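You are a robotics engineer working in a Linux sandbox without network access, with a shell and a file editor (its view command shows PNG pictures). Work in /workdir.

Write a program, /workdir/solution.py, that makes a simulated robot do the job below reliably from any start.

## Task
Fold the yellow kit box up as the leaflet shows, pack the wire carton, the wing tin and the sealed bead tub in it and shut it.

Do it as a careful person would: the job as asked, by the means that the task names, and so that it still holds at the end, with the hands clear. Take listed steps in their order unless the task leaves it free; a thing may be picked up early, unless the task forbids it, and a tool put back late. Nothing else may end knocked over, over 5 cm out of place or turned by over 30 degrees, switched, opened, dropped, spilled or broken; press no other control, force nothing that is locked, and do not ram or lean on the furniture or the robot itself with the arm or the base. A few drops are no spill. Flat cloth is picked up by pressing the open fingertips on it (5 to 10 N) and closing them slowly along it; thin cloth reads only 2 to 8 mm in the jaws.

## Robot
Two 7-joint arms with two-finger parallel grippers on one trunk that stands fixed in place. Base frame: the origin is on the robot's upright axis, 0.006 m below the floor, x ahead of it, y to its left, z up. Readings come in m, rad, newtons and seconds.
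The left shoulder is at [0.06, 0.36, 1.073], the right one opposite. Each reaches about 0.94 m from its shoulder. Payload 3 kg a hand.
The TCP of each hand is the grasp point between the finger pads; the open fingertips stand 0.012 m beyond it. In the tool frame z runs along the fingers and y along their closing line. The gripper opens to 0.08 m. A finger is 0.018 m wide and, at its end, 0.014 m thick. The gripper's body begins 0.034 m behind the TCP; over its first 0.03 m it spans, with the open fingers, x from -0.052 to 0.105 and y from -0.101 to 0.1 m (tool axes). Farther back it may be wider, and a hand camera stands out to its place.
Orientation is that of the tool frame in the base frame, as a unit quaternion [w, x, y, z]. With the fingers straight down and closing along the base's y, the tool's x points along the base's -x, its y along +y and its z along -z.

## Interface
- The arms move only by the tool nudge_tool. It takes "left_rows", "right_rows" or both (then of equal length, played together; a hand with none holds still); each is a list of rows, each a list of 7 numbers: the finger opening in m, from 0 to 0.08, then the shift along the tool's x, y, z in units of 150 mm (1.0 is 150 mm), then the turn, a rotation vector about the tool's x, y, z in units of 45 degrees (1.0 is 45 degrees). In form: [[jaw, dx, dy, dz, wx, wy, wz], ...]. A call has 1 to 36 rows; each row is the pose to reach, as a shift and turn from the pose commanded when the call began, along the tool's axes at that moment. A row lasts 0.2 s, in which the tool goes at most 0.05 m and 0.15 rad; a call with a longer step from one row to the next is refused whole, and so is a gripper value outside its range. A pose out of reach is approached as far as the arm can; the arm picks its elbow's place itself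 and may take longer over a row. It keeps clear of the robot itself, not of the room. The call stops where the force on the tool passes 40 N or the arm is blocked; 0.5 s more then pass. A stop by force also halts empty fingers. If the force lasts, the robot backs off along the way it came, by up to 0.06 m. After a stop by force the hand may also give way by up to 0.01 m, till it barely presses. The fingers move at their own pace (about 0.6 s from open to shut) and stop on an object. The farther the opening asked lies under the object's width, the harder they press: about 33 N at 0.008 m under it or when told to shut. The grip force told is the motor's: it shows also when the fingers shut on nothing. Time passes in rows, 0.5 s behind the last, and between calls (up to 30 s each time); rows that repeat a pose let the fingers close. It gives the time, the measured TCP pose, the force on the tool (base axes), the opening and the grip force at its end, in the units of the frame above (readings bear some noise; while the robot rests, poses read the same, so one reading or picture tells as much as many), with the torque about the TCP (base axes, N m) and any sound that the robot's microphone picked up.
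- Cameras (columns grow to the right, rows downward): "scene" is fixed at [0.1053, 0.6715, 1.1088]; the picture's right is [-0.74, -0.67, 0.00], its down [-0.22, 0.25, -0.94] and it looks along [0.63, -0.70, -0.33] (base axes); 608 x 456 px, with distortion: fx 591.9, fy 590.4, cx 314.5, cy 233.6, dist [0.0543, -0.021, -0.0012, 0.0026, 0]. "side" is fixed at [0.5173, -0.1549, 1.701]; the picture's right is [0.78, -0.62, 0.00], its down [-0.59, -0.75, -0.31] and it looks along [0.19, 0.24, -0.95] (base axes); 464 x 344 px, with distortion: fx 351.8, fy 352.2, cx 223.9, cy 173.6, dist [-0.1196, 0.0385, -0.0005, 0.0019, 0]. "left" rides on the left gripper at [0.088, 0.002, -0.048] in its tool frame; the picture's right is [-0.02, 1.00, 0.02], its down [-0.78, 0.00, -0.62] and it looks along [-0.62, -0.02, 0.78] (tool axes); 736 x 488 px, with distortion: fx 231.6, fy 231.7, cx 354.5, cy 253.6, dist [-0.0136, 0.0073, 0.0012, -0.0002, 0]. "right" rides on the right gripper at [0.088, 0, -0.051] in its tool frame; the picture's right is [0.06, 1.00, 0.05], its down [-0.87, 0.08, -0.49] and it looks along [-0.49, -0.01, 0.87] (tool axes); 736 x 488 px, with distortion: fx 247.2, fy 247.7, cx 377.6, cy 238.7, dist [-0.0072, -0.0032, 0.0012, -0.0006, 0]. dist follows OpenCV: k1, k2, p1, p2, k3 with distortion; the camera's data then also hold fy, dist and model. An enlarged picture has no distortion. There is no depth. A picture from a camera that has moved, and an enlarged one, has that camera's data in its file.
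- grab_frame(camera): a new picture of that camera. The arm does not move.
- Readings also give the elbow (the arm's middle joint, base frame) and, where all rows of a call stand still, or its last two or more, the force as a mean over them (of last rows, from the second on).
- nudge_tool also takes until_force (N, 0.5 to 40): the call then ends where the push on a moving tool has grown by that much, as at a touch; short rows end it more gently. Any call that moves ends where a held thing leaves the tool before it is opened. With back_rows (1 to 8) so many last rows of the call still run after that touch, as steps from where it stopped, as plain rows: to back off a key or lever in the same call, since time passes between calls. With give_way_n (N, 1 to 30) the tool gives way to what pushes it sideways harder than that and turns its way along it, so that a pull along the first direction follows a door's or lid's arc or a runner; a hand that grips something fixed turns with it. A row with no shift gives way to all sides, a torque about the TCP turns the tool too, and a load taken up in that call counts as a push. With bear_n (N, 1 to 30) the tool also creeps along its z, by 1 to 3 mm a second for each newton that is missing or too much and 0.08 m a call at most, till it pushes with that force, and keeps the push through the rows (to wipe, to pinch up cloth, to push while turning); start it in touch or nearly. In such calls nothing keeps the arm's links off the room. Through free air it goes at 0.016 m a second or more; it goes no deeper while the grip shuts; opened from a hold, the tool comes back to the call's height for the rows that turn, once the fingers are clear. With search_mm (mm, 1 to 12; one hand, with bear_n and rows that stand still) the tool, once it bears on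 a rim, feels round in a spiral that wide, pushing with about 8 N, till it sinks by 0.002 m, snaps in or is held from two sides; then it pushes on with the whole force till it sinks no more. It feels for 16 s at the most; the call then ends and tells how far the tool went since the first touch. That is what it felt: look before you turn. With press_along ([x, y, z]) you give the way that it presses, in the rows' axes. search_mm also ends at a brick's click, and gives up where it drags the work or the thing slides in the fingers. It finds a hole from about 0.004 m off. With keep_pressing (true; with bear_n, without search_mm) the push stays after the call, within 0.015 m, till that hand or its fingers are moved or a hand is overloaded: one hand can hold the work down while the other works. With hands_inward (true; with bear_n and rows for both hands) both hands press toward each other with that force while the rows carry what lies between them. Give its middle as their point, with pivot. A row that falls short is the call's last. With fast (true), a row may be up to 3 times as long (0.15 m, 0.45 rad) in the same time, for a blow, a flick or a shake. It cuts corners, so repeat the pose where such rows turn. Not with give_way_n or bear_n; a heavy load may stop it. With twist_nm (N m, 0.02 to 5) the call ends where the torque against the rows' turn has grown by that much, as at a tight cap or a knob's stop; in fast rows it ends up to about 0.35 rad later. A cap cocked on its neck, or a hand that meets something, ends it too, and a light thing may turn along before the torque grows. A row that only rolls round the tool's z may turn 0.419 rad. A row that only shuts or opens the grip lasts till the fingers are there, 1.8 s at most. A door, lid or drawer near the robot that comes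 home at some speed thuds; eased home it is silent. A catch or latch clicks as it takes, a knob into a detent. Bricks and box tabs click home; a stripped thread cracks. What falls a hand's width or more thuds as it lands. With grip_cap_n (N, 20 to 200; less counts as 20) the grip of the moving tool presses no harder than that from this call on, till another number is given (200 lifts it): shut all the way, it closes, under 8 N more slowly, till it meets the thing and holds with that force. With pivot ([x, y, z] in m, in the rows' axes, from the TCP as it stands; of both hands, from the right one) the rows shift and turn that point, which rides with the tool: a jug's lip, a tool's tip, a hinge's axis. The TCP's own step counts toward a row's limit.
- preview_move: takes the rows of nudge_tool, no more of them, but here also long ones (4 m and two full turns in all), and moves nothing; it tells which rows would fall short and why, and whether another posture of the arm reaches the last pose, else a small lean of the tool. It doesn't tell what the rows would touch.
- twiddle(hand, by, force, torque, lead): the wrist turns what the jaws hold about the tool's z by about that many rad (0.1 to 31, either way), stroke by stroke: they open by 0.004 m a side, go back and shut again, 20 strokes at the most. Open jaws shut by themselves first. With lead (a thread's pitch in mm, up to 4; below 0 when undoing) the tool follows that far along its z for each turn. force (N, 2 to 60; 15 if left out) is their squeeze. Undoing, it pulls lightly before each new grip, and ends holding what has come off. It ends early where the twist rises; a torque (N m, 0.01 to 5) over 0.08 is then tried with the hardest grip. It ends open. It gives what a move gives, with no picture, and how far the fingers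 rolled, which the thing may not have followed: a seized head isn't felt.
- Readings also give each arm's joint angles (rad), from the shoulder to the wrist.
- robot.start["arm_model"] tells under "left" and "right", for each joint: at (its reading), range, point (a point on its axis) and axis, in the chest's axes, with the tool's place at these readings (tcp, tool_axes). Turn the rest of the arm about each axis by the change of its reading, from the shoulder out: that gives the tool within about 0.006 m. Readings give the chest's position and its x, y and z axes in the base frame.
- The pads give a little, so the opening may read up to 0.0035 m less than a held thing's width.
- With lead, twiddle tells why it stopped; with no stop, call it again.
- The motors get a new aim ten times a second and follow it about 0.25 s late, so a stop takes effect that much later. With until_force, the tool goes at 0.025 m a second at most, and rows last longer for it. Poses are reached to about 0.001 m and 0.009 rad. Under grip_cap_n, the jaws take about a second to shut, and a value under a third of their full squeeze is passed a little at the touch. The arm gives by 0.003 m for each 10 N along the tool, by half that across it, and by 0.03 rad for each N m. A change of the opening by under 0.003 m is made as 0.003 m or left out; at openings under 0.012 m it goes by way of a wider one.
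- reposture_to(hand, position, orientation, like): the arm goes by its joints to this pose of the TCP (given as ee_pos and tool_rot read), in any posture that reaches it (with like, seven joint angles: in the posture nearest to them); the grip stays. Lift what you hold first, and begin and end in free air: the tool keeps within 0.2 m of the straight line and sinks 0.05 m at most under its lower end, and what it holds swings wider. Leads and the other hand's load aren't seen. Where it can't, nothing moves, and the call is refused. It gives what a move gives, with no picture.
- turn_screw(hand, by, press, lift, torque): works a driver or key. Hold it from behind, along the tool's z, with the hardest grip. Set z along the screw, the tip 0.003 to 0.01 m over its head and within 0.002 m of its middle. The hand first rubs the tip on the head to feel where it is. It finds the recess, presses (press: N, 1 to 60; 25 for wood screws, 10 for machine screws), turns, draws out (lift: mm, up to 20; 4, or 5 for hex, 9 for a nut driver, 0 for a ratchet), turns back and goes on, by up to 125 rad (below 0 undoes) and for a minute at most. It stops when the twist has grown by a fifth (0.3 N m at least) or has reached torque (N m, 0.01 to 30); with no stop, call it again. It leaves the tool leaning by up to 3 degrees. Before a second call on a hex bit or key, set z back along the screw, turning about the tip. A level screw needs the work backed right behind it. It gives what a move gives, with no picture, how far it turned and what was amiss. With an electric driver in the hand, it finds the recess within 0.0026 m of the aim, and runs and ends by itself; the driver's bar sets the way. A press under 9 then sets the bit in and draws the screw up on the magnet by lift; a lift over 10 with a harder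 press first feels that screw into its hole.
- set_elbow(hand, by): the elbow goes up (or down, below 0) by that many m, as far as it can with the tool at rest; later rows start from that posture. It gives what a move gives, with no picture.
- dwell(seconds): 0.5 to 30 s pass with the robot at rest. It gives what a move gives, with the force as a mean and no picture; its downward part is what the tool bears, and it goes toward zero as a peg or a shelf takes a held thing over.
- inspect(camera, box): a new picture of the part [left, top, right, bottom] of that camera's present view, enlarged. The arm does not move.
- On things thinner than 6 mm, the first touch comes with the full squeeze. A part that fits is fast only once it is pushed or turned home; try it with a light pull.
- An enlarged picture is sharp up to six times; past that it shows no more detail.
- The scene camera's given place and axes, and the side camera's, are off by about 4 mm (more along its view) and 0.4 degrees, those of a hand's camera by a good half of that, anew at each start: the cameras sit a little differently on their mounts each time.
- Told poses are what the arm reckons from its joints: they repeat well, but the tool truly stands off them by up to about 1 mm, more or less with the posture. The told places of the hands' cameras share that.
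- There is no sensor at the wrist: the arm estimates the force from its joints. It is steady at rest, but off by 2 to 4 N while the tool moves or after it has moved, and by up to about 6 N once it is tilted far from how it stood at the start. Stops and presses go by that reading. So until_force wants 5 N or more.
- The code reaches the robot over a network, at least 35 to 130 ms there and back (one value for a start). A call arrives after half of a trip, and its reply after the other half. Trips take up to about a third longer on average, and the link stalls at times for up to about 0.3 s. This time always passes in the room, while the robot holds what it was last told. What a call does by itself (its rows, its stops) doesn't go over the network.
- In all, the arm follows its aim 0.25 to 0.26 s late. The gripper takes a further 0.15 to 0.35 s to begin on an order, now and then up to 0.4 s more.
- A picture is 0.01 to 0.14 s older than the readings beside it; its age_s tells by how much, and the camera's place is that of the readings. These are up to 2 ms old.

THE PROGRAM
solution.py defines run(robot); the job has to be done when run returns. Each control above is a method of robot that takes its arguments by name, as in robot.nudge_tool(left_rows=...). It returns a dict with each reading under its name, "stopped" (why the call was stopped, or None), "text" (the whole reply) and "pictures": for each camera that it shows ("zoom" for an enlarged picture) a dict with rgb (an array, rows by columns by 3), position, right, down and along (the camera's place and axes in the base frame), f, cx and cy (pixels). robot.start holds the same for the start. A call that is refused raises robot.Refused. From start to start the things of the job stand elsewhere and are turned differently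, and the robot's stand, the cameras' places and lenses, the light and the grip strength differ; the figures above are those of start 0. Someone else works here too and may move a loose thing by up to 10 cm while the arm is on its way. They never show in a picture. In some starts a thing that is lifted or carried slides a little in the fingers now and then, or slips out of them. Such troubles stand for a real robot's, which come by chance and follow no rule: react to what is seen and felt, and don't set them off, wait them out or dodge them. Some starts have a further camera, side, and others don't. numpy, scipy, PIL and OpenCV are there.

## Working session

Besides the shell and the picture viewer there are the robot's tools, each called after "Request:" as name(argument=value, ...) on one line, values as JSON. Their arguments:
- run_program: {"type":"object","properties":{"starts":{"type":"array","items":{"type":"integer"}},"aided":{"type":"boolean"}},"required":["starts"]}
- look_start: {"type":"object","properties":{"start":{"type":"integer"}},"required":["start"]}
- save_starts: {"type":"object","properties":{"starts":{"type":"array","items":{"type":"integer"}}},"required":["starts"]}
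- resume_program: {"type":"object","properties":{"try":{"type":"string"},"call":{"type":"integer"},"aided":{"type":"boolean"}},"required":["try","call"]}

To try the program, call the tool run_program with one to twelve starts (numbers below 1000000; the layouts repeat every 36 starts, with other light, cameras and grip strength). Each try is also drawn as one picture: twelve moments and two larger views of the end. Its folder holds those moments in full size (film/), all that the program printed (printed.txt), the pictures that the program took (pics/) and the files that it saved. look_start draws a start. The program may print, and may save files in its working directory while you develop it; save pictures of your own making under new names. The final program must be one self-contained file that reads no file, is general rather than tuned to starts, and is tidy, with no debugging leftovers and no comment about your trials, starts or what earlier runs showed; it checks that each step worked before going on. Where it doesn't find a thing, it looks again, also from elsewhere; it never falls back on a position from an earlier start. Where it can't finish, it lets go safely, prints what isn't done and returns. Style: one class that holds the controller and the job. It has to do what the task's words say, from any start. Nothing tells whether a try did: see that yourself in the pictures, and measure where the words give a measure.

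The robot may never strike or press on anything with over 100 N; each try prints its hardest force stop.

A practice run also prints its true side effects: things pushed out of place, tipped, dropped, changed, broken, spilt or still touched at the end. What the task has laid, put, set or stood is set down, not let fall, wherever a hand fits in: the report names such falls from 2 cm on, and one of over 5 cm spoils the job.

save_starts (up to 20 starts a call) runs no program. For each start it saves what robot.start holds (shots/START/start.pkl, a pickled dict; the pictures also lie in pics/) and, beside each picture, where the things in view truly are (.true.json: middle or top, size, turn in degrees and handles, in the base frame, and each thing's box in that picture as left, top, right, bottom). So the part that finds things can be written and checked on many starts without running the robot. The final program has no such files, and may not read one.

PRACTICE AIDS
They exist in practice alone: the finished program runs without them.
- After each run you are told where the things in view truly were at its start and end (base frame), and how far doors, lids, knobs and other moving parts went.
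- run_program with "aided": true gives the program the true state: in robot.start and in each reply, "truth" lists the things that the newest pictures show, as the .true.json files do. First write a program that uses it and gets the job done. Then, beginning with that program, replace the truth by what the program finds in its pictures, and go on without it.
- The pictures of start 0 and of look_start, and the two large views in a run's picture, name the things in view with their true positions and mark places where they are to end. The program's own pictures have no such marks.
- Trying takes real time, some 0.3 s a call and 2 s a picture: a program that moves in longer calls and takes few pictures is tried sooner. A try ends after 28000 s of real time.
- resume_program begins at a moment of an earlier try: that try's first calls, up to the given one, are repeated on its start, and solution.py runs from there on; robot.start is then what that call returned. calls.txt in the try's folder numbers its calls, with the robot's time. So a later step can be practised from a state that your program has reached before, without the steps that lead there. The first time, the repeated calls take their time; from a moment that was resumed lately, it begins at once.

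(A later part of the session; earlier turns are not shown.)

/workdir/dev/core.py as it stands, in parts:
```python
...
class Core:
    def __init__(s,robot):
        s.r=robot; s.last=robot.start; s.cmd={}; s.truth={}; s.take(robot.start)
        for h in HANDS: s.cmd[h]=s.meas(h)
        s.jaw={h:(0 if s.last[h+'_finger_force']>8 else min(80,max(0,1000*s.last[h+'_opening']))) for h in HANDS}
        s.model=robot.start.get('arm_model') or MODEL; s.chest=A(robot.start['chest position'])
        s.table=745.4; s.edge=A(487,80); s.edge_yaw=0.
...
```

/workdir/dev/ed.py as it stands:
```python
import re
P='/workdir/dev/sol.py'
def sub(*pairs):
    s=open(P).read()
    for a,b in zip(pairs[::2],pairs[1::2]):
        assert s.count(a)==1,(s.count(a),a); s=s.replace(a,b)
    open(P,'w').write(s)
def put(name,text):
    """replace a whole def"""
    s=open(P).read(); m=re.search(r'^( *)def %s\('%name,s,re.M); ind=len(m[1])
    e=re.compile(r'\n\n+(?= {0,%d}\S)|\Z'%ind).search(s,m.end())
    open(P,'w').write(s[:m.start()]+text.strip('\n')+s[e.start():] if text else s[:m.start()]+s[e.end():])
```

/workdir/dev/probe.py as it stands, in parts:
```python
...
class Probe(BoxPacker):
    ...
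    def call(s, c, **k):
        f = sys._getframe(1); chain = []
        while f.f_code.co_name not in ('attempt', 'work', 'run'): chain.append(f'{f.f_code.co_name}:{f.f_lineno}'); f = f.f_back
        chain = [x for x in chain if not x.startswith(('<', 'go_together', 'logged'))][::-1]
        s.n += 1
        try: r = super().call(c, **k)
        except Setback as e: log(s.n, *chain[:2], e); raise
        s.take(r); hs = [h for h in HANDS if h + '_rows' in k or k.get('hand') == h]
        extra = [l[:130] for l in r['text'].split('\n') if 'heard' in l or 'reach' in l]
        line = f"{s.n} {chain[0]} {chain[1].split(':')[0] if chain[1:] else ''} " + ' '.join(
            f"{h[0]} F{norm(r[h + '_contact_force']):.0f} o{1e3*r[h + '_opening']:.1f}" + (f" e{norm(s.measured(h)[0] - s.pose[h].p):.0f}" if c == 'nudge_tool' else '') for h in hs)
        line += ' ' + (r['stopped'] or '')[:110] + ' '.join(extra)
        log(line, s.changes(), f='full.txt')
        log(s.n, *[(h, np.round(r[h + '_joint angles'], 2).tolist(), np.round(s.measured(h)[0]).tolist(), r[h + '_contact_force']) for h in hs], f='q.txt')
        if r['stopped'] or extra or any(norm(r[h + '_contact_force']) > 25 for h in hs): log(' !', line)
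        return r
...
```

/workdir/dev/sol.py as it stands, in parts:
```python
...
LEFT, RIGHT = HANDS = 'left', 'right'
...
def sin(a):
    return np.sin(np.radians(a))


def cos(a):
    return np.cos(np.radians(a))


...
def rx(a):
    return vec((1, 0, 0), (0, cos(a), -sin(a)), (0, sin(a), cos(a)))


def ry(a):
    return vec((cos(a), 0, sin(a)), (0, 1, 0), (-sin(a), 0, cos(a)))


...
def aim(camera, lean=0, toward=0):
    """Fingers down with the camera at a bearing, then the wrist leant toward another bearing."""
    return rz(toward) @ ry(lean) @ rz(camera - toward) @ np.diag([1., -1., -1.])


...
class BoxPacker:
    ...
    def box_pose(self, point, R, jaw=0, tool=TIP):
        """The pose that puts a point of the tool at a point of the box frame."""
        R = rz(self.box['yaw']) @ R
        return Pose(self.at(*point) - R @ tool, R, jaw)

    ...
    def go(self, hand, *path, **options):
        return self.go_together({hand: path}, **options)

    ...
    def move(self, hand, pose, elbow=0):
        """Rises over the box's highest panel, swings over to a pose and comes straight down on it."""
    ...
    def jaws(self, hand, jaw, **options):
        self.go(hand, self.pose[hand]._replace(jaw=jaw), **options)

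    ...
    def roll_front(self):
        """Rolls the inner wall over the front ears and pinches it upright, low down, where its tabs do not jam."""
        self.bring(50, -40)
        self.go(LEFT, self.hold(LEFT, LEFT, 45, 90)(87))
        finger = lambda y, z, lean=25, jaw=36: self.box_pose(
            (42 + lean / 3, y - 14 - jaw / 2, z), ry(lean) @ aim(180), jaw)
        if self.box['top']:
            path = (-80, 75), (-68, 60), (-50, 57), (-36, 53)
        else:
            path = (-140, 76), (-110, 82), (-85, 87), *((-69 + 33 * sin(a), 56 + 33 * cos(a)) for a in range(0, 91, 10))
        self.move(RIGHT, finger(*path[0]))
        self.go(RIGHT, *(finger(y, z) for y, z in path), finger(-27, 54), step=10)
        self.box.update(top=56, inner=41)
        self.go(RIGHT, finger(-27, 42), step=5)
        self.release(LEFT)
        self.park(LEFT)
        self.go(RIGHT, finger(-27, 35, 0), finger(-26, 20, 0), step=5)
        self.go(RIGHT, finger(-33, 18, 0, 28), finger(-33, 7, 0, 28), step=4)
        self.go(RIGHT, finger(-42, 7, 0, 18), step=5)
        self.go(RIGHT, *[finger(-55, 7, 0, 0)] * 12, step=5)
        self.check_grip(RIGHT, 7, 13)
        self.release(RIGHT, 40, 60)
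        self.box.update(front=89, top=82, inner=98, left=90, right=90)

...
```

```bash
cd /workdir && dev/S '059*'; dev/F 059_start8 275 330 | grep -v -E 'look|park|hold'
```

```text
# 059_start8
== 270 t=572 roll the inner wall over
 ! 286 roll_front:678 go r F7 o36.6 e29 passed its limit at 46 N
 SETBACK 286 ['roll_front:678', 'go:279'] passed its limit at 46 N
 ! 330 roll_front:678 go r F8 o36.6 e29 passed its limit at 45 N
 SETBACK 330 ['roll_front:678', 'go:279'] passed its limit at 45 N
 ! 374 roll_front:678 go r F9 o36.6 e29 passed its limit at 50 N
 SETBACK 374 ['roll_front:678', 'go:279'] passed its limit at 50 N
END 391 t=771
  x=628 y=27 z=745 ya=-36 rbe=95 lbe=93 in=40 ri=80 le=71 rfe=96 lfe=87 to=56 fr=52
276 roll_front:665 go l F6 o3.0 e1  le=87
277 roll_front:672 move r F4 o36.6 e0  
278 roll_front:672 move r F4 o36.6  
279 roll_front:672 move r F4 o36.6 e0  
280 roll_front:673 go r F3 o36.3 e1  ri=83 rfe=110 to=60 fr=76
281 roll_front:675 go r F21 o37.0 e9  in=29 ri=87 to=77
282 roll_front:676 release l F2 o30.0 e1  in=26 to=80
283 roll_front:676 release l F1 o30.0 e1  
286 roll_front:678 go r F7 o36.6 e29 row 8 passed its limit at 46 N 
287 let_go:367 release l F1 o66.0 e0  
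288 let_go:367 release l F1 o66.0 e1  
289 let_go:367 release r F1 o72.3 e1  x=624 y=33 ya=-35 in=42 to=68
290 let_go:367 release r F2 o72.3 e3  ri=80 le=71 rfe=96 to=56 fr=52
299 roll_front:664 bring l F2 o39.9 e1  
300 roll_front:664 bring l F1 o39.9  
301 roll_front:664 bring l F2 o39.9 e1  
302 roll_front:664 bring l F1 o39.9 e1  
303 roll_front:664 bring l F3 o3.0 e1  le=80
304 roll_front:664 bring l F1 o3.0 e1  le=88
305 roll_front:664 bring l F2 o3.0 e1  y=22 ya=-38
306 roll_front:664 bring l F1 o30.0 e1  le=71
307 roll_front:664 bring l F1 o30.0 e1  
308 roll_front:664 bring l F2 o30.0 e1  
309 roll_front:664 bring l F0 o30.0  
310 roll_front:664 bring l F0 o79.9 e1  
311 roll_front:664 bring   
312 roll_front:664 bring l F1 o79.9  
313 roll_front:664 bring l F1 o79.9 e1  
314 roll_front:664 bring   
320 roll_front:665 go l F3 o3.0 e1  le=87
321 roll_front:672 move r F2 o36.3 e0  
322 roll_front:672 move r F4 o36.3  
323 roll_front:672 move r F5 o36.3 e1  
324 roll_front:673 go r F4 o36.3 e0  ri=83 rfe=112 to=61 fr=75
325 roll_front:675 go r F22 o37.0 e10  in=28 ri=87 to=78
326 roll_front:676 release l F1 o30.0 e1  to=81
327 roll_front:676 release l F3 o30.0 e1  in=24
330 roll_front:678 go r F8 o36.6 e29 row 8 passed its limit at 45 N 
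```

```bash
cd /workdir/dev && cat > /tmp/e.py <<'EOF'
import sys; sys.path.insert(0,'/workdir/dev')
from ed import *
sub('''        finger = lambda y, z, lean=25, jaw=36: self.box_pose(
            (42 + lean / 3, y - 14 - jaw / 2, z), ry(lean) @ aim(180), jaw)
        if self.box['top']:
            path = (-80, 75), (-68, 60), (-50, 57), (-36, 53)
        else:
            path = (-140, 76), (-110, 82), (-85, 87), *((-69 + 33 * sin(a), 56 + 33 * cos(a)) for a in range(0, 91, 10))
        self.move(RIGHT, finger(*path[0]))
        self.go(RIGHT, *(finger(y, z) for y, z in path), finger(-27, 54), step=10)
        self.box.update(top=56, inner=41)
''','''        finger = lambda y, z, lean=25, jaw=36, forward=0: self.box_pose(
            (42 + lean / 3, y - 14 - jaw / 2, z), rx(forward) @ ry(lean) @ aim(180), jaw)
        if self.box['top']:
            self.move(RIGHT, finger(-24, 52, 25, 76, 30))
            self.go(RIGHT, finger(-7, 50, 25, 76, 30), step=6)
            self.jaws(RIGHT, 36)
        else:
            arc = [finger(-69 + 33 * sin(a), 56 + 33 * cos(a)) for a in range(0, 91, 10)]
            self.move(RIGHT, finger(-140, 76))
            self.go(RIGHT, finger(-110, 82), finger(-85, 87), *arc, finger(-27, 54), step=10)
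        self.box.update(top=56, inner=41)
''')
s=open('probe.py').read()
s=s.replace("""o{1e3*r[h + '_opening']:.1f}\"""","""o{1e3*r[h + '_opening']:.1f}" + f" g{r[h + '_finger_force']:.0f}" * (r[h + '_finger_force'] > 3 and r[h + '_opening'] > .001)""")
open('probe.py','w').write(s)
EOF
python3 /tmp/e.py; cd ..; dev/B state=057_start8:270 'stop=raise the back' "box='top':56,'inner':41,'left':71,'right':80"
```

```text
(no output)
```

Request:
resume_program(try="057_start8", call=270, aided=true)

```text
start 8: the program ran to its end; ended at 673 s after 62 calls; force stops 0; side effects: none; picture: runs/060_start8/film.png
truly, at the start (base frame, m): yellow kit box middle [0.691, 0.188, 0.747], turned 166.0 degrees; wire carton middle [0.778, -0.137, 0.755], turned 2.0 degrees; yellow kit box inside top [0.691, 0.187, 0.748], turned 166.0 degrees; wing tin middle [0.65, -0.162, 0.754], turned 170.0 degrees; sealed bead tub middle [0.904, -0.153, 0.755], turned -55.0 degrees; round punch middle [0.652, -0.276, 0.777], turned -88.0 degrees; yellow kit box right side middle [0.595, 0.213, 0.747], turned to -0.0 degrees (shut 90.0, open 0.0); yellow kit box right back ear middle [0.572, 0.122, 0.747], turned to 0.0 degrees (shut 90.0, open 0.0); round punch middle [0.701, -0.274, 0.777], turned -88.0 degrees; yellow kit box lid flap middle [0.626, -0.071, 0.747], turned to 0.0 degrees (shut 90.0, open 0.0); yellow kit box right front ear middle [0.619, 0.307, 0.747], turned to -0.0 degrees (shut 90.0, open 0.0); yellow kit box right lid wing middle [0.559, 0.03, 0.747], turned to 0.0 degrees (shut 90.0, open 0.0); yellow kit box back wall middle [0.668, 0.097, 0.747], turned to -0.0 degrees (shut 90.0, open 0.0); round punch middle [0.749, -0.272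, 0.777], turned -88.0 degrees; yellow kit box front wall middle [0.714, 0.28, 0.747], turned to -0.0 degrees (shut 90.0, open 0.0); yellow kit box lid middle [0.646, 0.011, 0.747], turned to -0.0 degrees (shut 90.0, open 0.0)
truly, at the end (base frame, m): yellow kit box middle [0.624, 0.023, 0.747], turned -38.0 degrees; wire carton middle [0.778, -0.137, 0.755], turned 2.0 degrees; yellow kit box inside top [0.625, 0.024, 0.748], turned -38.0 degrees; wing tin middle [0.65, -0.162, 0.754], turned 170.0 degrees; sealed bead tub middle [0.904, -0.153, 0.755], turned -55.0 degrees; yellow kit box right back ear middle [0.706, 0.043, 0.77], turned to 94.7 degrees (shut 90.0, open 0.0); yellow kit box left back ear middle [0.625, 0.107, 0.77], turned to 93.0 degrees (shut 90.0, open 0.0); yellow kit box wall top middle [0.582, -0.031, 0.792], turned to 80.9 degrees (shut 90.0, open 0.0); yellow kit box right side middle [0.685, -0.025, 0.769], turned to 88.8 degrees (shut 90.0, open 0.0); yellow kit box left side middle [0.564, 0.07, 0.769], turned to 88.8 degrees (shut 90.0, open 0.0); yellow kit box inner wall middle [0.584, -0.028, 0.771], turned to 98.1 degrees (shut 90.0, open 0.0); yellow kit box back wall middle [0.682, 0.097, 0.747], turned to -0.0 degrees (shut 90.0, open 0.0); yellow kit box front wall middle [0.58, -0.034, 0.769], turned to 89.4 degrees (shut 90.0, open 0.0); yellow kit box left front ear middle [0.544, -0.001, 0.77], turned to 89.6 degrees (shut 90.0, open 0.0); yellow kit box lid middle [0.737, 0.167, 0.747], turned to 0.0 degrees (shut 90.0, open 0.0); yellow kit box right lid wing middle [0.809, 0.114, 0.747], turned to 0.2 degrees (shut 90.0, open 0.0)
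truly, parts that move: yellow kit box right side turns from 90 (shut) to 0 (open) degrees: -0 at the start, -0 to 90.2 on the way, 88.8 at the end; yellow kit box right back ear turns from 90 (shut) to 0 (open) degrees: 0 at the start, 0 to 94.9 on the way, 94.7 at the end; yellow kit box lid flap turns from 90 (shut) to 0 (open) degrees: 0 at the start, 0 to 0 on the way, 0 at the end; yellow kit box right front ear turns from 90 (shut) to 0 (open) degrees: -0 at the start, -0 to 101.1 on the way, 89.6 at the end; yellow kit box right lid wing turns from 90 (shut) to 0 (open) degrees: 0 at the start, 0 to 0.2 on the way, 0.2 at the end; yellow kit box back wall turns from 90 (shut) to 0 (open) degrees: -0 at the start, -0.3 to 0.4 on the way, -0 at the end; yellow kit box front wall turns from 90 (shut) to 0 (open) degrees: -0 at the start, -0 to 90.6 on the way, 89.4 at the end; yellow kit box lid turns from 90 (shut) to 0 (open) degrees: -0 at the start, -0 to -0 on the way, 0 at the end
```

```bash
cd /workdir && dev/S '060*'; dev/F 060_start8 275 300 | grep -v -E 'look|park|hold'
```

```text
# 060_start8
== 300 t=621 click the tabs home
 ! 321 lock_front:693 go r F14 o0.0 e7 heard: click, click
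END 330 t=673
  x=624 y=23 z=745 ya=-38 rbe=95 lbe=93 in=98 ri=89 le=89 rfe=90 lfe=90 to=81 fr=89
276 roll_front:665 go l F6 o3.0 g25 e1  le=87
277 roll_front:669 move r F4 o76.6 e0  
278 roll_front:669 move r F6 o76.6  
279 roll_front:669 move r F3 o76.6 e0  
280 roll_front:670 go r F3 o76.6 e0  fr=58
281 roll_front:671 jaws r F5 o37.0 e1  x=617 rfe=101 lfe=89 to=52 fr=84
282 roll_front:677 go r F6 o36.3 e1  in=51 ri=90 rfe=97 to=67
283 roll_front:678 release l F1 o30.0 e1  
284 roll_front:678 release l F0 o30.0 e1  
287 roll_front:680 go r F2 o36.6 e1  x=612 y=21 in=63 rfe=89 to=77
288 roll_front:681 go r F4 o28.1 e1  in=70 to=86 fr=88
289 roll_front:682 go r F2 o20.5 g7 e1  in=80
290 roll_front:683 go r F4 o9.2 g25 e0  in=106 to=74
291 roll_front:685 release r F4 o40.3 e0  x=609 in=103
292 roll_front:685 release r F2 o40.3 e0  
```

```bash
cd /workdir; dev/B
```

```text
(no output)
```

Request:
run_program(starts=[6,16,8,1,2,3], aided=true)

```text
start 6: the program ran to its end; ended at 1238 s after 605 calls; force stops 0; side effects: none; picture: runs/061_start6/film.png
truly, at the start (base frame, m): yellow kit box middle [0.679, 0.296, 0.751], turned -2.0 degrees; wire carton middle [0.65, 0.067, 0.759], turned 67.0 degrees; yellow kit box inside top [0.679, 0.298, 0.753], turned -2.0 degrees; wing tin middle [0.794, 0.005, 0.758], turned -20.0 degrees; sealed bead tub middle [0.735, 0.095, 0.76], turned 111.0 degrees; yellow kit box left back ear middle [0.583, 0.393, 0.751], turned to 0.0 degrees (shut 90.0, open 0.0); yellow kit box left lid wing middle [0.596, 0.485, 0.751], turned to 0.0 degrees (shut 90.0, open 0.0); round punch middle [0.613, -0.098, 0.78], turned -92.0 degrees; round punch middle [0.66, -0.1, 0.78], turned -92.0 degrees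; yellow kit box left side middle [0.58, 0.3, 0.751], turned to -0.0 degrees (shut 90.0, open 0.0); yellow kit box back wall middle [0.682, 0.39, 0.751], turned to -0.0 degrees (shut 90.0, open 0.0); yellow kit box lid middle [0.685, 0.479, 0.751], turned to 0.0 degrees (shut 90.0, open 0.0); round punch middle [0.706, -0.102, 0.78], turned -92.0 degrees; yellow kit box lid flap middle [0.688, 0.564, 0.751], turned to 0.0 degrees (shut 90.0, open 0.0); round punch middle [0.753, -0.104, 0.78], turned -92.0 degrees; guide plate middle [0.613, -0.291, 0.757], turned -72.0 degrees
truly, at the end (base frame, m): yellow kit box middle [0.617, 0.172, 0.751], turned 63.0 degrees; yellow kit box inside top [0.615, 0.172, 0.753], turned 63.0 degrees; yellow kit box lid middle [0.611, 0.175, 0.794], turned to 94.3 degrees (shut 90.0, open 0.0); yellow kit box back wall middle [0.552, 0.205, 0.774], turned to 87.3 degrees (shut 90.0, open 0.0); yellow kit box wall top middle [0.678, 0.14, 0.797], turned to 80.5 degrees (shut 90.0, open 0.0); yellow kit box left back ear middle [0.533, 0.158, 0.773], turned to 89.4 degrees (shut 90.0, open 0.0); yellow kit box left lid wing middle [0.581, 0.111, 0.777], turned to 96.0 degrees (shut 90.0, open 0.0); yellow kit box left side middle [0.582, 0.104, 0.774], turned to 90.3 degrees (shut 90.0, open 0.0); guide plate middle [0.613, -0.291, 0.757], turned -72.0 degrees; yellow kit box right side middle [0.652, 0.24, 0.774], turned to 89.4 degrees (shut 90.0, open 0.0); yellow kit box lid flap middle [0.671, 0.144, 0.774], turned to 85.4 degrees (shut 90.0, open 0.0); yellow kit box inner wall middle [0.675, 0.142, 0.775], turned to 98.5 degrees (shut 90.0, open 0.0); yellow kit box front wall middle [0.681, 0.139, 0.774], turned to 89.4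 degrees (shut 90.0, open 0.0); yellow kit box left front ear middle [0.656, 0.098, 0.774], turned to 89.6 degrees (shut 90.0, open 0.0); round punch middle [0.613, -0.098, 0.78], turned -92.0 degrees; round punch middle [0.66, -0.1, 0.78], turned -92.0 degrees
truly, parts that move: yellow kit box left back ear turns from 90 (shut) to 0 (open) degrees: 0 at the start, 0 to 154.6 on the way, 89.4 at the end; yellow kit box left lid wing turns from 90 (shut) to 0 (open) degrees: 0 at the start, -1.2 to 161.6 on the way, 96 at the end; yellow kit box left side turns from 90 (shut) to 0 (open) degrees: -0 at the start, -0 to 119.9 on the way, 90.3 at the end; yellow kit box back wall turns from 90 (shut) to 0 (open) degrees: -0 at the start, -0.4 to 90.7 on the way, 87.3 at the end; yellow kit box lid turns from 90 (shut) to 0 (open) degrees: 0 at the start, -2.3 to 94.3 on the way, 94.3 at the end; yellow kit box lid flap turns from 90 (shut) to 0 (open) degrees: 0 at the start, -3.4 to 91.5 on the way, 85.4 at the end; yellow kit box right back ear turns from 90 (shut) to 0 (open) degrees: 0 at the start, -0.1 to 158.3 on the way, 89.5 at the end; yellow kit box right side turns from 90 (shut) to 0 (open) degrees: -0 at the start, -0 to 134.4 on the way, 89.4 at the end

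start 16: the program ran to its end; ended at 1099 s after 523 calls; force stops 0; side effects: none; picture: runs/061_start16/film.png
truly, at the start (base frame, m): yellow kit box middle [0.682, 0.075, 0.747], turned -1.0 degrees; wire carton middle [0.741, -0.137, 0.754], turned 63.0 degrees; yellow kit box inside top [0.682, 0.077, 0.749], turned -1.0 degrees; wing tin middle [0.661, -0.159, 0.754], turned 122.0 degrees; sealed bead tub middle [0.562, -0.139, 0.756], turned 136.0 degrees; round punch middle [0.571, -0.302, 0.774], turned -73.0 degrees; round punch middle [0.612, -0.29, 0.774], turned -73.0 degrees; round punch middle [0.654, -0.277, 0.774], turned -73.0 degrees; yellow kit box left back ear middle [0.585, 0.171, 0.747], turned to 0.0 degrees (shut 90.0, open 0.0); yellow kit box left lid wing middle [0.597, 0.263, 0.747], turned to 0.0 degrees (shut 90.0, open 0.0); round punch middle [0.695, -0.265, 0.774], turned -73.0 degrees; guide plate middle [0.609, -0.454, 0.753], turned -91.0 degrees; punch stand middle [0.674, -0.271, 0.753], turned -73.0 degrees; round punch middle [0.736, -0.253, 0.774], turned -73.0 degrees; cutter die middle [0.721, -0.437, 0.771], turned -97.0 degrees; yellow kit box left side middle [0.582, 0.077, 0.747], turned to -0.0 degrees (shut 90.0, open 0.0)
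truly, at the end (base frame, m): yellow kit box middle [0.615, 0.022, 0.747], turned 64.0 degrees; yellow kit box inside top [0.614, 0.023, 0.749], turned 64.0 degrees; round punch middle [0.571, -0.302, 0.774], turned -73.0 degrees; yellow kit box lid middle [0.609, 0.026, 0.79], turned to 94.3 degrees (shut 90.0, open 0.0); round punch middle [0.612, -0.29, 0.774], turned -73.0 degrees; yellow kit box back wall middle [0.55, 0.054, 0.77], turned to 87.3 degrees (shut 90.0, open 0.0); yellow kit box wall top middle [0.677, -0.008, 0.792], turned to 84.9 degrees (shut 90.0, open 0.0); yellow kit box left lid wing middle [0.58, -0.039, 0.773], turned to 95.0 degrees (shut 90.0, open 0.0); yellow kit box left side middle [0.582, -0.046, 0.77], turned to 90.3 degrees (shut 90.0, open 0.0); yellow kit box right side middle [0.649, 0.091, 0.77], turned to 89.4 degrees (shut 90.0, open 0.0); round punch middle [0.654, -0.277, 0.774], turned -73.0 degrees; yellow kit box lid flap middle [0.669, -0.004, 0.77], turned to 85.3 degrees (shut 90.0, open 0.0); yellow kit box inner wall middle [0.674, -0.006, 0.77], turned to 94.1 degrees (shut 90.0, open 0.0); yellow kit box front wall middle [0.68, -0.009, 0.77], turned to 89.4 degrees (shut 90.0, open 0.0); yellow kit box left front ear middle [0.656, -0.05, 0.769], turned to 89.6 degrees (shut 90.0, open 0.0); guide plate middle [0.609, -0.454, 0.753], turned -91.0 degrees
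truly, parts that move: yellow kit box left back ear turns from 90 (shut) to 0 (open) degrees: 0 at the start, 0 to 157.2 on the way, 89.4 at the end; yellow kit box left lid wing turns from 90 (shut) to 0 (open) degrees: 0 at the start, -0.6 to 161 on the way, 95 at the end; yellow kit box left side turns from 90 (shut) to 0 (open) degrees: -0 at the start, -0 to 120.4 on the way, 90.3 at the end; yellow kit box lid turns from 90 (shut) to 0 (open) degrees: 0 at the start, -2.5 to 94.3 on the way, 94.3 at the end; yellow kit box back wall turns from 90 (shut) to 0 (open) degrees: -0 at the start, -2 to 90.6 on the way, 87.3 at the end; yellow kit box right side turns from 90 (shut) to 0 (open) degrees: -0 at the start, -0 to 135.5 on the way, 89.4 at the end; yellow kit box right back ear turns from 90 (shut) to 0 (open) degrees: 0 at the start, -1.4 to 161.2 on the way, 89.4 at the end; yellow kit box front wall turns from 90 (shut) to 0 (open) degrees: -0 at the start, -0.1 to 91.4 on the way, 89.4 at the end

start 8: the program ran to its end; ended at 1098 s after 531 calls; force stops 0; side effects: none; picture: runs/061_start8/film.png
truly, at the start (base frame, m): yellow kit box middle [0.691, 0.188, 0.747], turned 166.0 degrees; wire carton middle [0.778, -0.137, 0.755], turned 2.0 degrees; yellow kit box inside top [0.691, 0.187, 0.748], turned 166.0 degrees; wing tin middle [0.65, -0.162, 0.754], turned 170.0 degrees; sealed bead tub middle [0.904, -0.153, 0.755], turned -55.0 degrees; round punch middle [0.652, -0.276, 0.777], turned -88.0 degrees; yellow kit box right side middle [0.595, 0.213, 0.747], turned to -0.0 degrees (shut 90.0, open 0.0); yellow kit box right back ear middle [0.572, 0.122, 0.747], turned to 0.0 degrees (shut 90.0, open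 0.0); round punch middle [0.701, -0.274, 0.777], turned -88.0 degrees; yellow kit box lid flap middle [0.626, -0.071, 0.747], turned to 0.0 degrees (shut 90.0, open 0.0); yellow kit box right front ear middle [0.619, 0.307, 0.747], turned to -0.0 degrees (shut 90.0, open 0.0); yellow kit box right lid wing middle [0.559, 0.03, 0.747], turned to 0.0 degrees (shut 90.0, open 0.0); yellow kit box back wall middle [0.668, 0.097, 0.747], turned to -0.0 degrees (shut 90.0, open 0.0); round punch middle [0.749, -0.272, 0.777], turned -88.0 degrees; yellow kit box front wall middle [0.714, 0.28, 0.747], turned to -0.0 degrees (shut 90.0, open 0.0); yellow kit box lid middle [0.646, 0.011, 0.747], turned to -0.0 degrees (shut 90.0, open 0.0)
truly, at the end (base frame, m): yellow kit box middle [0.648, 0.022, 0.747], turned 64.0 degrees; yellow kit box inside top [0.646, 0.022, 0.748], turned 64.0 degrees; yellow kit box lid middle [0.641, 0.025, 0.791], turned to 93.3 degrees (shut 90.0, open 0.0); yellow kit box back wall middle [0.582, 0.054, 0.769], turned to 87.2 degrees (shut 90.0, open 0.0); yellow kit box wall top middle [0.709, -0.009, 0.792], turned to 81.5 degrees (shut 90.0, open 0.0); yellow kit box right back ear middle [0.609, 0.098, 0.77], turned to 89.5 degrees (shut 90.0, open 0.0); yellow kit box left lid wing middle [0.613, -0.039, 0.774], turned to 96.4 degrees (shut 90.0, open 0.0); yellow kit box right lid wing middle [0.675, 0.087, 0.774], turned to 95.6 degrees (shut 90.0, open 0.0); yellow kit box left side middle [0.614, -0.047, 0.769], turned to 90.7 degrees (shut 90.0, open 0.0); round punch middle [0.652, -0.276, 0.777], turned -88.0 degrees; yellow kit box right side middle [0.681, 0.091, 0.769], turned to 89.2 degrees (shut 90.0, open 0.0); yellow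 kit box lid flap middle [0.702, -0.005, 0.772], turned to 86.2 degrees (shut 90.0, open 0.0); yellow kit box inner wall middle [0.706, -0.007, 0.771], turned to 97.5 degrees (shut 90.0, open 0.0); yellow kit box front wall middle [0.712, -0.01, 0.769], turned to 89.4 degrees (shut 90.0, open 0.0); round punch middle [0.701, -0.274, 0.777], turned -88.0 degrees; guide plate middle [0.649, -0.449, 0.752], turned -97.0 degrees
truly, parts that move: yellow kit box right side turns from 90 (shut) to 0 (open) degrees: -0 at the start, -0 to 134.1 on the way, 89.2 at the end; yellow kit box right back ear turns from 90 (shut) to 0 (open) degrees: 0 at the start, 0 to 160.8 on the way, 89.5 at the end; yellow kit box lid flap turns from 90 (shut) to 0 (open) degrees: 0 at the start, -2.1 to 91.4 on the way, 86.2 at the end; yellow kit box right front ear turns from 90 (shut) to 0 (open) degrees: -0 at the start, -0 to 158 on the way, 89.6 at the end; yellow kit box right lid wing turns from 90 (shut) to 0 (open) degrees: 0 at the start, 0 to 162 on the way, 95.6 at the end; yellow kit box back wall turns from 90 (shut) to 0 (open) degrees: -0 at the start, -1.8 to 90.7 on the way, 87.2 at the end; yellow kit box front wall turns from 90 (shut) to 0 (open) degrees: -0 at the start, -0.1 to 91.2 on the way, 89.4 at the end; yellow kit box lid turns from 90 (shut) to 0 (open) degrees: -0 at the start, -0.7 to 93.3 on the way, 93.3 at the end

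start 1: the program ran to its end; ended at 1237 s after 638 calls; force stops 0; side effects: none; picture: runs/061_start1/film.png
truly, at the start (base frame, m): yellow kit box middle [0.721, 0.296, 0.743], turned -4.0 degrees; wire carton middle [0.768, 0.046, 0.751], turned -94.0 degrees; yellow kit box inside top [0.721, 0.298, 0.745], turned -4.0 degrees; wing tin middle [0.652, 0.069, 0.75], turned 55.0 degrees; sealed bead tub middle [0.643, -0.022, 0.752], turned 75.0 degrees; round punch middle [0.669, -0.119, 0.77], turned -69.0 degrees; round punch middle [0.71, -0.103, 0.77], turned -69.0 degrees; round punch middle [0.751, -0.087, 0.77], turned -69.0 degrees; punch stand middle [0.772, -0.079, 0.749], turned -69.0 degrees; round punch middle [0.792, -0.071, 0.77], turned -69.0 degrees; round punch middle [0.833, -0.055, 0.77], turned -69.0 degrees; guide plate middle [0.677, -0.342, 0.749], turned -80.0 degrees; yellow kit box left side middle [0.622, 0.304, 0.743], turned to -0.0 degrees (shut 90.0, open 0.0); yellow kit box left back ear middle [0.63, 0.397, 0.743], turned to 0.0 degrees (shut 90.0, open 0.0); yellow kit box inner wall middle [0.71, 0.151, 0.743], turned to 0.0 degrees (shut 90.0, open 0.0); yellow kit box left front ear middle [0.615, 0.207, 0.743], turned to -0.0 degrees (shut 90.0, open 0.0)
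truly, at the end (base frame, m): yellow kit box middle [0.644, 0.196, 0.743], turned 62.0 degrees; sealed bead tub middle [0.677, 0.203, 0.755], turned -106.0 degrees; yellow kit box lid middle [0.635, 0.201, 0.805], turned to 79.7 degrees (shut 90.0, open 0.0); yellow kit box lid flap middle [0.695, 0.169, 0.804], turned to 91.3 degrees (shut 90.0, open 0.0); yellow kit box left lid wing middle [0.608, 0.136, 0.789], turned to 97.0 degrees (shut 90.0, open 0.0); yellow kit box back wall middle [0.579, 0.23, 0.766], turned to 85.9 degrees (shut 90.0, open 0.0); yellow kit box wall top middle [0.705, 0.164, 0.789], turned to 80.9 degrees (shut 90.0, open 0.0); yellow kit box left side middle [0.608, 0.128, 0.766], turned to 89.6 degrees (shut 90.0, open 0.0); yellow kit box right side middle [0.68, 0.264, 0.766], turned to 88.7 degrees (shut 90.0, open 0.0); yellow kit box inner wall middle [0.701, 0.166, 0.767], turned to 98.1 degrees (shut 90.0, open 0.0); yellow kit box front wall middle [0.707, 0.162, 0.766], turned to 89.4 degrees (shut 90.0, open 0.0); yellow kit box left front ear middle [0.682, 0.121, 0.766], turned to 89.6 degrees (shut 90.0, open 0.0); round punch middle [0.669, -0.119, 0.77], turned -69.0 degrees; guide plate middle [0.677, -0.342, 0.749], turned -80.0 degrees; round punch middle [0.71, -0.103, 0.77], turned -69.0 degrees; round punch middle [0.751, -0.087, 0.77], turned -69.0 degrees
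truly, parts that move: yellow kit box left side turns from 90 (shut) to 0 (open) degrees: -0 at the start, -0 to 119.9 on the way, 89.6 at the end; yellow kit box left back ear turns from 90 (shut) to 0 (open) degrees: 0 at the start, 0 to 157.8 on the way, 90.6 at the end; yellow kit box inner wall turns from 90 (shut) to 0 (open) degrees: 0 at the start, -0.6 to 106.7 on the way, 98.1 at the end; yellow kit box left front ear turns from 90 (shut) to 0 (open) degrees: -0 at the start, -0 to 147.4 on the way, 89.6 at the end; yellow kit box left lid wing turns from 90 (shut) to 0 (open) degrees: 0 at the start, -1.7 to 161.8 on the way, 97 at the end; yellow kit box back wall turns from 90 (shut) to 0 (open) degrees: -0 at the start, -2 to 90.7 on the way, 85.9 at the end; yellow kit box right side turns from 90 (shut) to 0 (open) degrees: -0 at the start, -0 to 134.5 on the way, 88.7 at the end; yellow kit box right back ear turns from 90 (shut) to 0 (open) degrees: 0 at the start, 0 to 160.8 on the way, 90.1 at the end

start 2: the program ran to its end; ended at 1056 s after 526 calls; force stops 0; side effects: none; picture: runs/061_start2/film.png
truly, at the start (base frame, m): yellow kit box middle [0.691, -0.034, 0.744], turned -5.0 degrees; wire carton middle [0.772, -0.261, 0.753], turned -17.0 degrees; yellow kit box inside top [0.691, -0.032, 0.746], turned -5.0 degrees; wing tin middle [0.693, -0.245, 0.752], turned -92.0 degrees; sealed bead tub middle [0.607, -0.247, 0.752], turned -4.0 degrees; round punch middle [0.565, -0.339, 0.775], turned -97.0 degrees; round punch middle [0.613, -0.344, 0.775], turned -97.0 degrees; round punch middle [0.662, -0.35, 0.775], turned -97.0 degrees; yellow kit box left back ear middle [0.601, 0.069, 0.744],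 turned to 0.0 degrees (shut 90.0, open 0.0); yellow kit box left lid wing middle [0.62, 0.16, 0.744], turned to 0.0 degrees (shut 90.0, open 0.0); yellow kit box left front ear middle [0.583, -0.121, 0.744], turned to -0.0 degrees (shut 90.0, open 0.0); round punch middle [0.71, -0.355, 0.775], turned -97.0 degrees; punch stand middle [0.686, -0.353, 0.751], turned -97.0 degrees; yellow kit box left side middle [0.592, -0.025, 0.744], turned to -0.0 degrees (shut 90.0, open 0.0); guide plate middle [0.568, -0.519, 0.75], turned -103.0 degrees; yellow kit box inner wall middle [0.677, -0.179, 0.744], turned to 0.0 degrees (shut 90.0, open 0.0)
truly, at the end (base frame, m): yellow kit box middle [0.616, 0.012, 0.744], turned 63.0 degrees; yellow kit box inside top [0.614, 0.013, 0.746], turned 63.0 degrees; round punch middle [0.565, -0.339, 0.775], turned -97.0 degrees; yellow kit box lid middle [0.609, 0.015, 0.787], turned to 94.2 degrees (shut 90.0, open 0.0); round punch middle [0.613, -0.344, 0.775], turned -97.0 degrees; yellow kit box back wall middle [0.551, 0.044, 0.767], turned to 87.3 degrees (shut 90.0, open 0.0); yellow kit box wall top middle [0.677, -0.019, 0.79], turned to 83.7 degrees (shut 90.0, open 0.0); yellow kit box left lid wing middle [0.58, -0.049, 0.77], turned to 94.9 degrees (shut 90.0, open 0.0); yellow kit box left side middle [0.582, -0.057, 0.767], turned to 90.2 degrees (shut 90.0, open 0.0); yellow kit box right side middle [0.65, 0.08, 0.767], turned to 89.4 degrees (shut 90.0, open 0.0); round punch middle [0.662, -0.35, 0.775], turned -97.0 degrees; yellow kit box lid flap middle [0.67, -0.015, 0.768], turned to 85.4 degrees (shut 90.0, open 0.0); yellow kit box inner wall middle [0.674, -0.017, 0.768], turned to 95.3 degrees (shut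 90.0, open 0.0); yellow kit box front wall middle [0.68, -0.02, 0.767], turned to 89.4 degrees (shut 90.0, open 0.0); yellow kit box left front ear middle [0.656, -0.062, 0.767], turned to 89.6 degrees (shut 90.0, open 0.0); round punch middle [0.71, -0.355, 0.775], turned -97.0 degrees
truly, parts that move: yellow kit box left back ear turns from 90 (shut) to 0 (open) degrees: 0 at the start, 0 to 157.5 on the way, 89.4 at the end; yellow kit box left lid wing turns from 90 (shut) to 0 (open) degrees: 0 at the start, -1.7 to 160.5 on the way, 94.9 at the end; yellow kit box left front ear turns from 90 (shut) to 0 (open) degrees: -0 at the start, -0 to 146.4 on the way, 89.6 at the end; yellow kit box left side turns from 90 (shut) to 0 (open) degrees: -0 at the start, -0 to 120.4 on the way, 90.2 at the end; yellow kit box inner wall turns from 90 (shut) to 0 (open) degrees: 0 at the start, -0.6 to 106.6 on the way, 95.3 at the end; yellow kit box back wall turns from 90 (shut) to 0 (open) degrees: -0 at the start, -1.8 to 90.7 on the way, 87.3 at the end; yellow kit box right side turns from 90 (shut) to 0 (open) degrees: -0 at the start, -0 to 134.6 on the way, 89.4 at the end; yellow kit box right back ear turns from 90 (shut) to 0 (open) degrees: 0 at the start, -0.2 to 162 on the way, 89.5 at the end

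start 3: the program ran to its end; ended at 1114 s after 565 calls; force stops 0; side effects: none; picture: runs/061_start3/film.png
truly, at the start (base frame, m): yellow kit box middle [0.677, 0.138, 0.745], turned 31.0 degrees; wire carton middle [0.755, -0.138, 0.753], turned 71.0 degrees; yellow kit box inside top [0.676, 0.14, 0.747], turned 31.0 degrees; wing tin middle [0.616, -0.046, 0.752], turned 16.0 degrees; sealed bead tub middle [0.658, -0.123, 0.753], turned -164.0 degrees; yellow kit box left lid wing middle [0.506, 0.254, 0.745], turned to 0.0 degrees (shut 90.0, open 0.0); yellow kit box left back ear middle [0.544, 0.169, 0.745], turned to 0.0 degrees (shut 90.0, open 0.0); yellow kit box lid middle [0.584, 0.296, 0.745], turned to -0.0 degrees (shut 90.0, open 0.0); yellow kit box lid flap middle [0.541, 0.369, 0.745], turned to 0.0 degrees (shut 90.0, open 0.0); round punch middle [0.651, -0.218, 0.775], turned -92.0 degrees; round punch middle [0.603, -0.216, 0.775], turned -92.0 degrees; yellow kit box back wall middle [0.629, 0.22, 0.745], turned to -0.0 degrees (shut 90.0, open 0.0); round punch middle [0.699, -0.219, 0.775], turned -92.0 degrees; round punch middle [0.746, -0.221, 0.775], turned -92.0 degrees; yellow kit box left side middle [0.591, 0.088, 0.745], turned to 0.0 degrees (shut 90.0, open 0.0); punch stand middle [0.722, -0.22, 0.752], turned -92.0 degrees
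truly, at the end (base frame, m): yellow kit box middle [0.618, 0.067, 0.745], turned 58.0 degrees; wire carton middle [0.604, 0.032, 0.756], turned 60.0 degrees; yellow kit box inside top [0.617, 0.068, 0.747], turned 58.0 degrees; wing tin middle [0.661, 0.08, 0.755], turned -34.0 degrees; sealed bead tub middle [0.609, 0.098, 0.756], turned 104.0 degrees; yellow kit box lid flap middle [0.474, 0.158, 0.899], turned to 45.8 degrees (shut 90.0, open 0.0); yellow kit box left lid wing middle [0.47, 0.078, 0.833], turned to 97.2 degrees (shut 90.0, open 0.0); yellow kit box lid middle [0.496, 0.144, 0.823], turned to 36.7 degrees (shut 90.0, open 0.0); yellow kit box right lid wing middle [0.545, 0.196, 0.833], turned to 97.5 degrees (shut 90.0, open 0.0); yellow kit box wall top middle [0.676, 0.03, 0.791], turned to 81.0 degrees (shut 90.0, open 0.0); round punch middle [0.603, -0.216, 0.775], turned -92.0 degrees; yellow kit box left back ear middle [0.534, 0.059, 0.768], turned to 93.3 degrees (shut 90.0, open 0.0); yellow kit box left side middle [0.577, 0.002, 0.768], turned to 89.3 degrees (shut 90.0, open 0.0); yellow kit box right back ear middle [0.59, 0.146, 0.768], turned to 96.6 degrees (shut 90.0, open 0.0); yellow kit box inner wall middle [0.673, 0.032, 0.769], turned to 98.0 degrees (shut 90.0, open 0.0); yellow kit box right side middle [0.659, 0.132, 0.768], turned to 88.7 degrees (shut 90.0, open 0.0)
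truly, parts that move: yellow kit box left lid wing turns from 90 (shut) to 0 (open) degrees: 0 at the start, -1.1 to 162.3 on the way, 97.2 at the end; yellow kit box left back ear turns from 90 (shut) to 0 (open) degrees: 0 at the start, 0 to 156.7 on the way, 93.3 at the end; yellow kit box lid turns from 90 (shut) to 0 (open) degrees: -0 at the start, -2.6 to 66.2 on the way, 36.7 at the end; yellow kit box lid flap turns from 90 (shut) to 0 (open) degrees: 0 at the start, -2.7 to 51.2 on the way, 45.8 at the end; yellow kit box back wall turns from 90 (shut) to 0 (open) degrees: -0 at the start, -1.9 to 90.7 on the way, 50.3 at the end; yellow kit box left side turns from 90 (shut) to 0 (open) degrees: 0 at the start, 0 to 120.2 on the way, 89.3 at the end; yellow kit box right lid wing turns from 90 (shut) to 0 (open) degrees: 0 at the start, 0 to 162.6 on the way, 97.5 at the end; yellow kit box right side turns from 90 (shut) to 0 (open) degrees: -0 at the start, -0 to 134.5 on the way, 88.7 at the end
```

```bash
cd /workdir; dev/S '061*'
```

```text
# 061_start1
== 324 t=657 click the tabs home
 ! 329 lock_front:693 go r F12 o0.0 e7 heard: click, click
 338 look 615,218,-34 err -0.8 -3.4 0.5
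== 382 t=774 pack the bead tub
 ! 420 pack:819 go l F1 o42.9 g21 e5 touch
== 429 t=853 pack the wing tin
 443 spot
 458 spot
== 471 t=921 pack the wire carton
 491 spot
 504 spot carton [-0.4  1.4] 2 [-4. -2.] tub [ 181.4 -208.1] 12 [-7.  1.]
== 583 t=1134 shut the lid
 ! 622 shut:848 tuck r F7 o38.3 e9 right hand out of reach, : row 23 (row 23: the arm is stretched; short by 0.003 m and 0.017 rad)
 SETBACK 622 ['shut:848', 'tuck:865'] out of reach
 636 look 638,199,62 err -6.3 2.8 0.0 ba=106/86 li=80/80 fl=48/91
END 636 t=1237
  x=644 y=196 z=742 ya=62 le=90 lbe=91 in=98 lfe=90 lw=97 ba=86 ri=89 rbe=90 fr=89 li=80 to=81 rfe=90 rw=98 fl=91
# 061_start16
== 258 t=554 click the tabs home
 ! 263 lock_front:693 go r F19 o0.0 e7 heard: click, click
== 316 t=676 pack the bead tub
 ! 352 pack:819 go r F1 o40.1 g20 e5 touch
== 362 t=756 pack the wing tin
 ! 379 pack:819 go r F1 o37.7 g21 e12 touch
== 389 t=812 pack the wire carton
 393 spot
 ! 408 pack:819 go r F1 o44.5 g17 e7 touch
== 418 t=865 fold the wings in
 ! 440 fold_wings:739 go l F5 o13.6 e2 the held thing left the tool
== 467 t=975 shut the lid
END 521 t=1098
  x=615 y=22 z=746 ya=64 lbe=89 lw=95 le=90 li=94 ba=87 ri=89 rbe=89 fr=89 to=85 lfe=90 rfe=90 in=94 rw=97 fl=85
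# 061_start2
== 249 t=525 click the tabs home
 ! 254 lock_front:693 go r F18 o0.0 e7 heard: click, click
== 353 t=729 pack the wing tin
 ! 382 pack:819 go r F2 o36.6 g18 e2 touch
== 392 t=786 pack the wire carton
 396 spot
 399 spot carton [1.4 1.6] -1 [-0. -0.] tub [  21.1 -124.8] -31 [-6. -4.]
 ! 411 pack:819 go r F1 o43.8 g20 e2 touch
== 421 t=832 fold the wings in
 ! 443 fold_wings:739 go l F5 o13.3 e2 the held thing left the tool
== 470 t=938 shut the lid
END 524 t=1056
  x=616 y=12 z=743 ya=63 lbe=89 lw=95 lfe=90 le=90 in=95 ba=87 ri=89 rbe=90 fr=89 li=94 to=84 rfe=90 rw=95 fl=85
# 061_start3
== 239 t=515 click the tabs home
 ! 244 lock_front:693 go r F13 o0.0 e7 heard: click, click
== 297 t=636 pack the wing tin
 328 spot tin [-5.3 -0.7] -1 [ -2. -10.] tub [-3.   2.6] -16 [0. 1.]
 ! 331 pack:817 go r F1 o31.5 e180 the held thing left the tool
 SETBACK 331 ['pack:818'] the wing tin slipped out
 358 spot tin [-5.2 -1.4] -1 [ -2. -10.] tub [-3.5  2.5] -16 [0. 0.]
== 372 t=754 pack the bead tub
 395 spot carton [-0.   1.6] -1 [-2.  0.] tin [ -30.8 -390.3] 3 [2. 4.] tub [0.4 0.9] -16 [-1. -1.]
== 418 t=834 pack the wire carton
 422 spot
 ! 437 pack:819 go r F1 o45.0 g16 e3 touch
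== 512 t=1015 shut the lid
 ! 549 shut:848 tuck l F3 o0.0 e13 left hand out of reach, : row 3 (row 3: the arm would meet the other arm; short by 0.013 m and 0.0
 SETBACK 549 ['shut:848', 'tuck:863'] out of reach
 563 look 463,162,59 err -155.0 94.8 0.6 ba=163/50 li=13/37
END 563 t=1114
  x=618 y=67 z=744 ya=58 lw=97 lbe=93 li=37 fl=46 ba=50 le=89 rw=98 ri=89 rbe=97 fr=89 to=81 lfe=90 rfe=90 in=98
# 061_start6
== 248 t=535 roll the inner wall over
 ! 280 roll_front:680 go r F30 o35.2 e20
== 293 t=620 click the tabs home
 ! 298 lock_front:693 go r F13 o0.0 e7 heard: click, click
== 398 t=821 pack the bead tub
 425 look 614,235,66 err 3.2 -1.6 0.0 ba=40/40
== 425 t=870 pack the wing tin
 455 spot
 470 spot
== 484 t=974 fold the wings in
 ! 532 fold_wings:737 go r F4 o30.2 e12 the held thing left the tool
 549 look 629,99,66 err 4.3 -2.0 0.6 ba=43/42 fl=43/45 lw=102/97 rw=98/95
== 549 t=1110 shut the lid
 565 look 614,173,66 err 4.2 -1.9 -0.2
 603 look 620,171,63 err 3.2 -1.4 -0.4 ba=84/87 li=94/94
END 603 t=1237
  x=617 y=172 z=750 ya=63 lbe=89 lw=96 le=90 ba=87 li=94 fl=85 rbe=90 ri=89 fr=89 rw=94 to=80 rfe=90 lfe=90 in=98
# 061_start8
== 267 t=568 click the tabs home
 ! 272 lock_front:693 go r F14 o0.0 e7 heard: click, click
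== 370 t=768 pack the wire carton
 377 spot carton [-0.5  1.3] -2 [0. 1.] tin [ -12.2 -392.5] 16 [ 4. -8.] tub [-0.5 -0.2] 10 [1. 1.]
== 399 t=817 pack the bead tub
 ! 416 pack:819 go r F4 o42.2 g20 e13 touch
== 426 t=868 fold the wings in
 ! 447 fold_wings:739 go l F3 o20.8 e1 the held thing left the tool
== 475 t=976 shut the lid
END 529 t=1097
  x=648 y=22 z=745 ya=64 ri=89 rbe=90 fl=86 rfe=90 rw=96 ba=87 fr=89 li=93 le=91 lbe=89 to=82 lw=96 lfe=90 in=98
```

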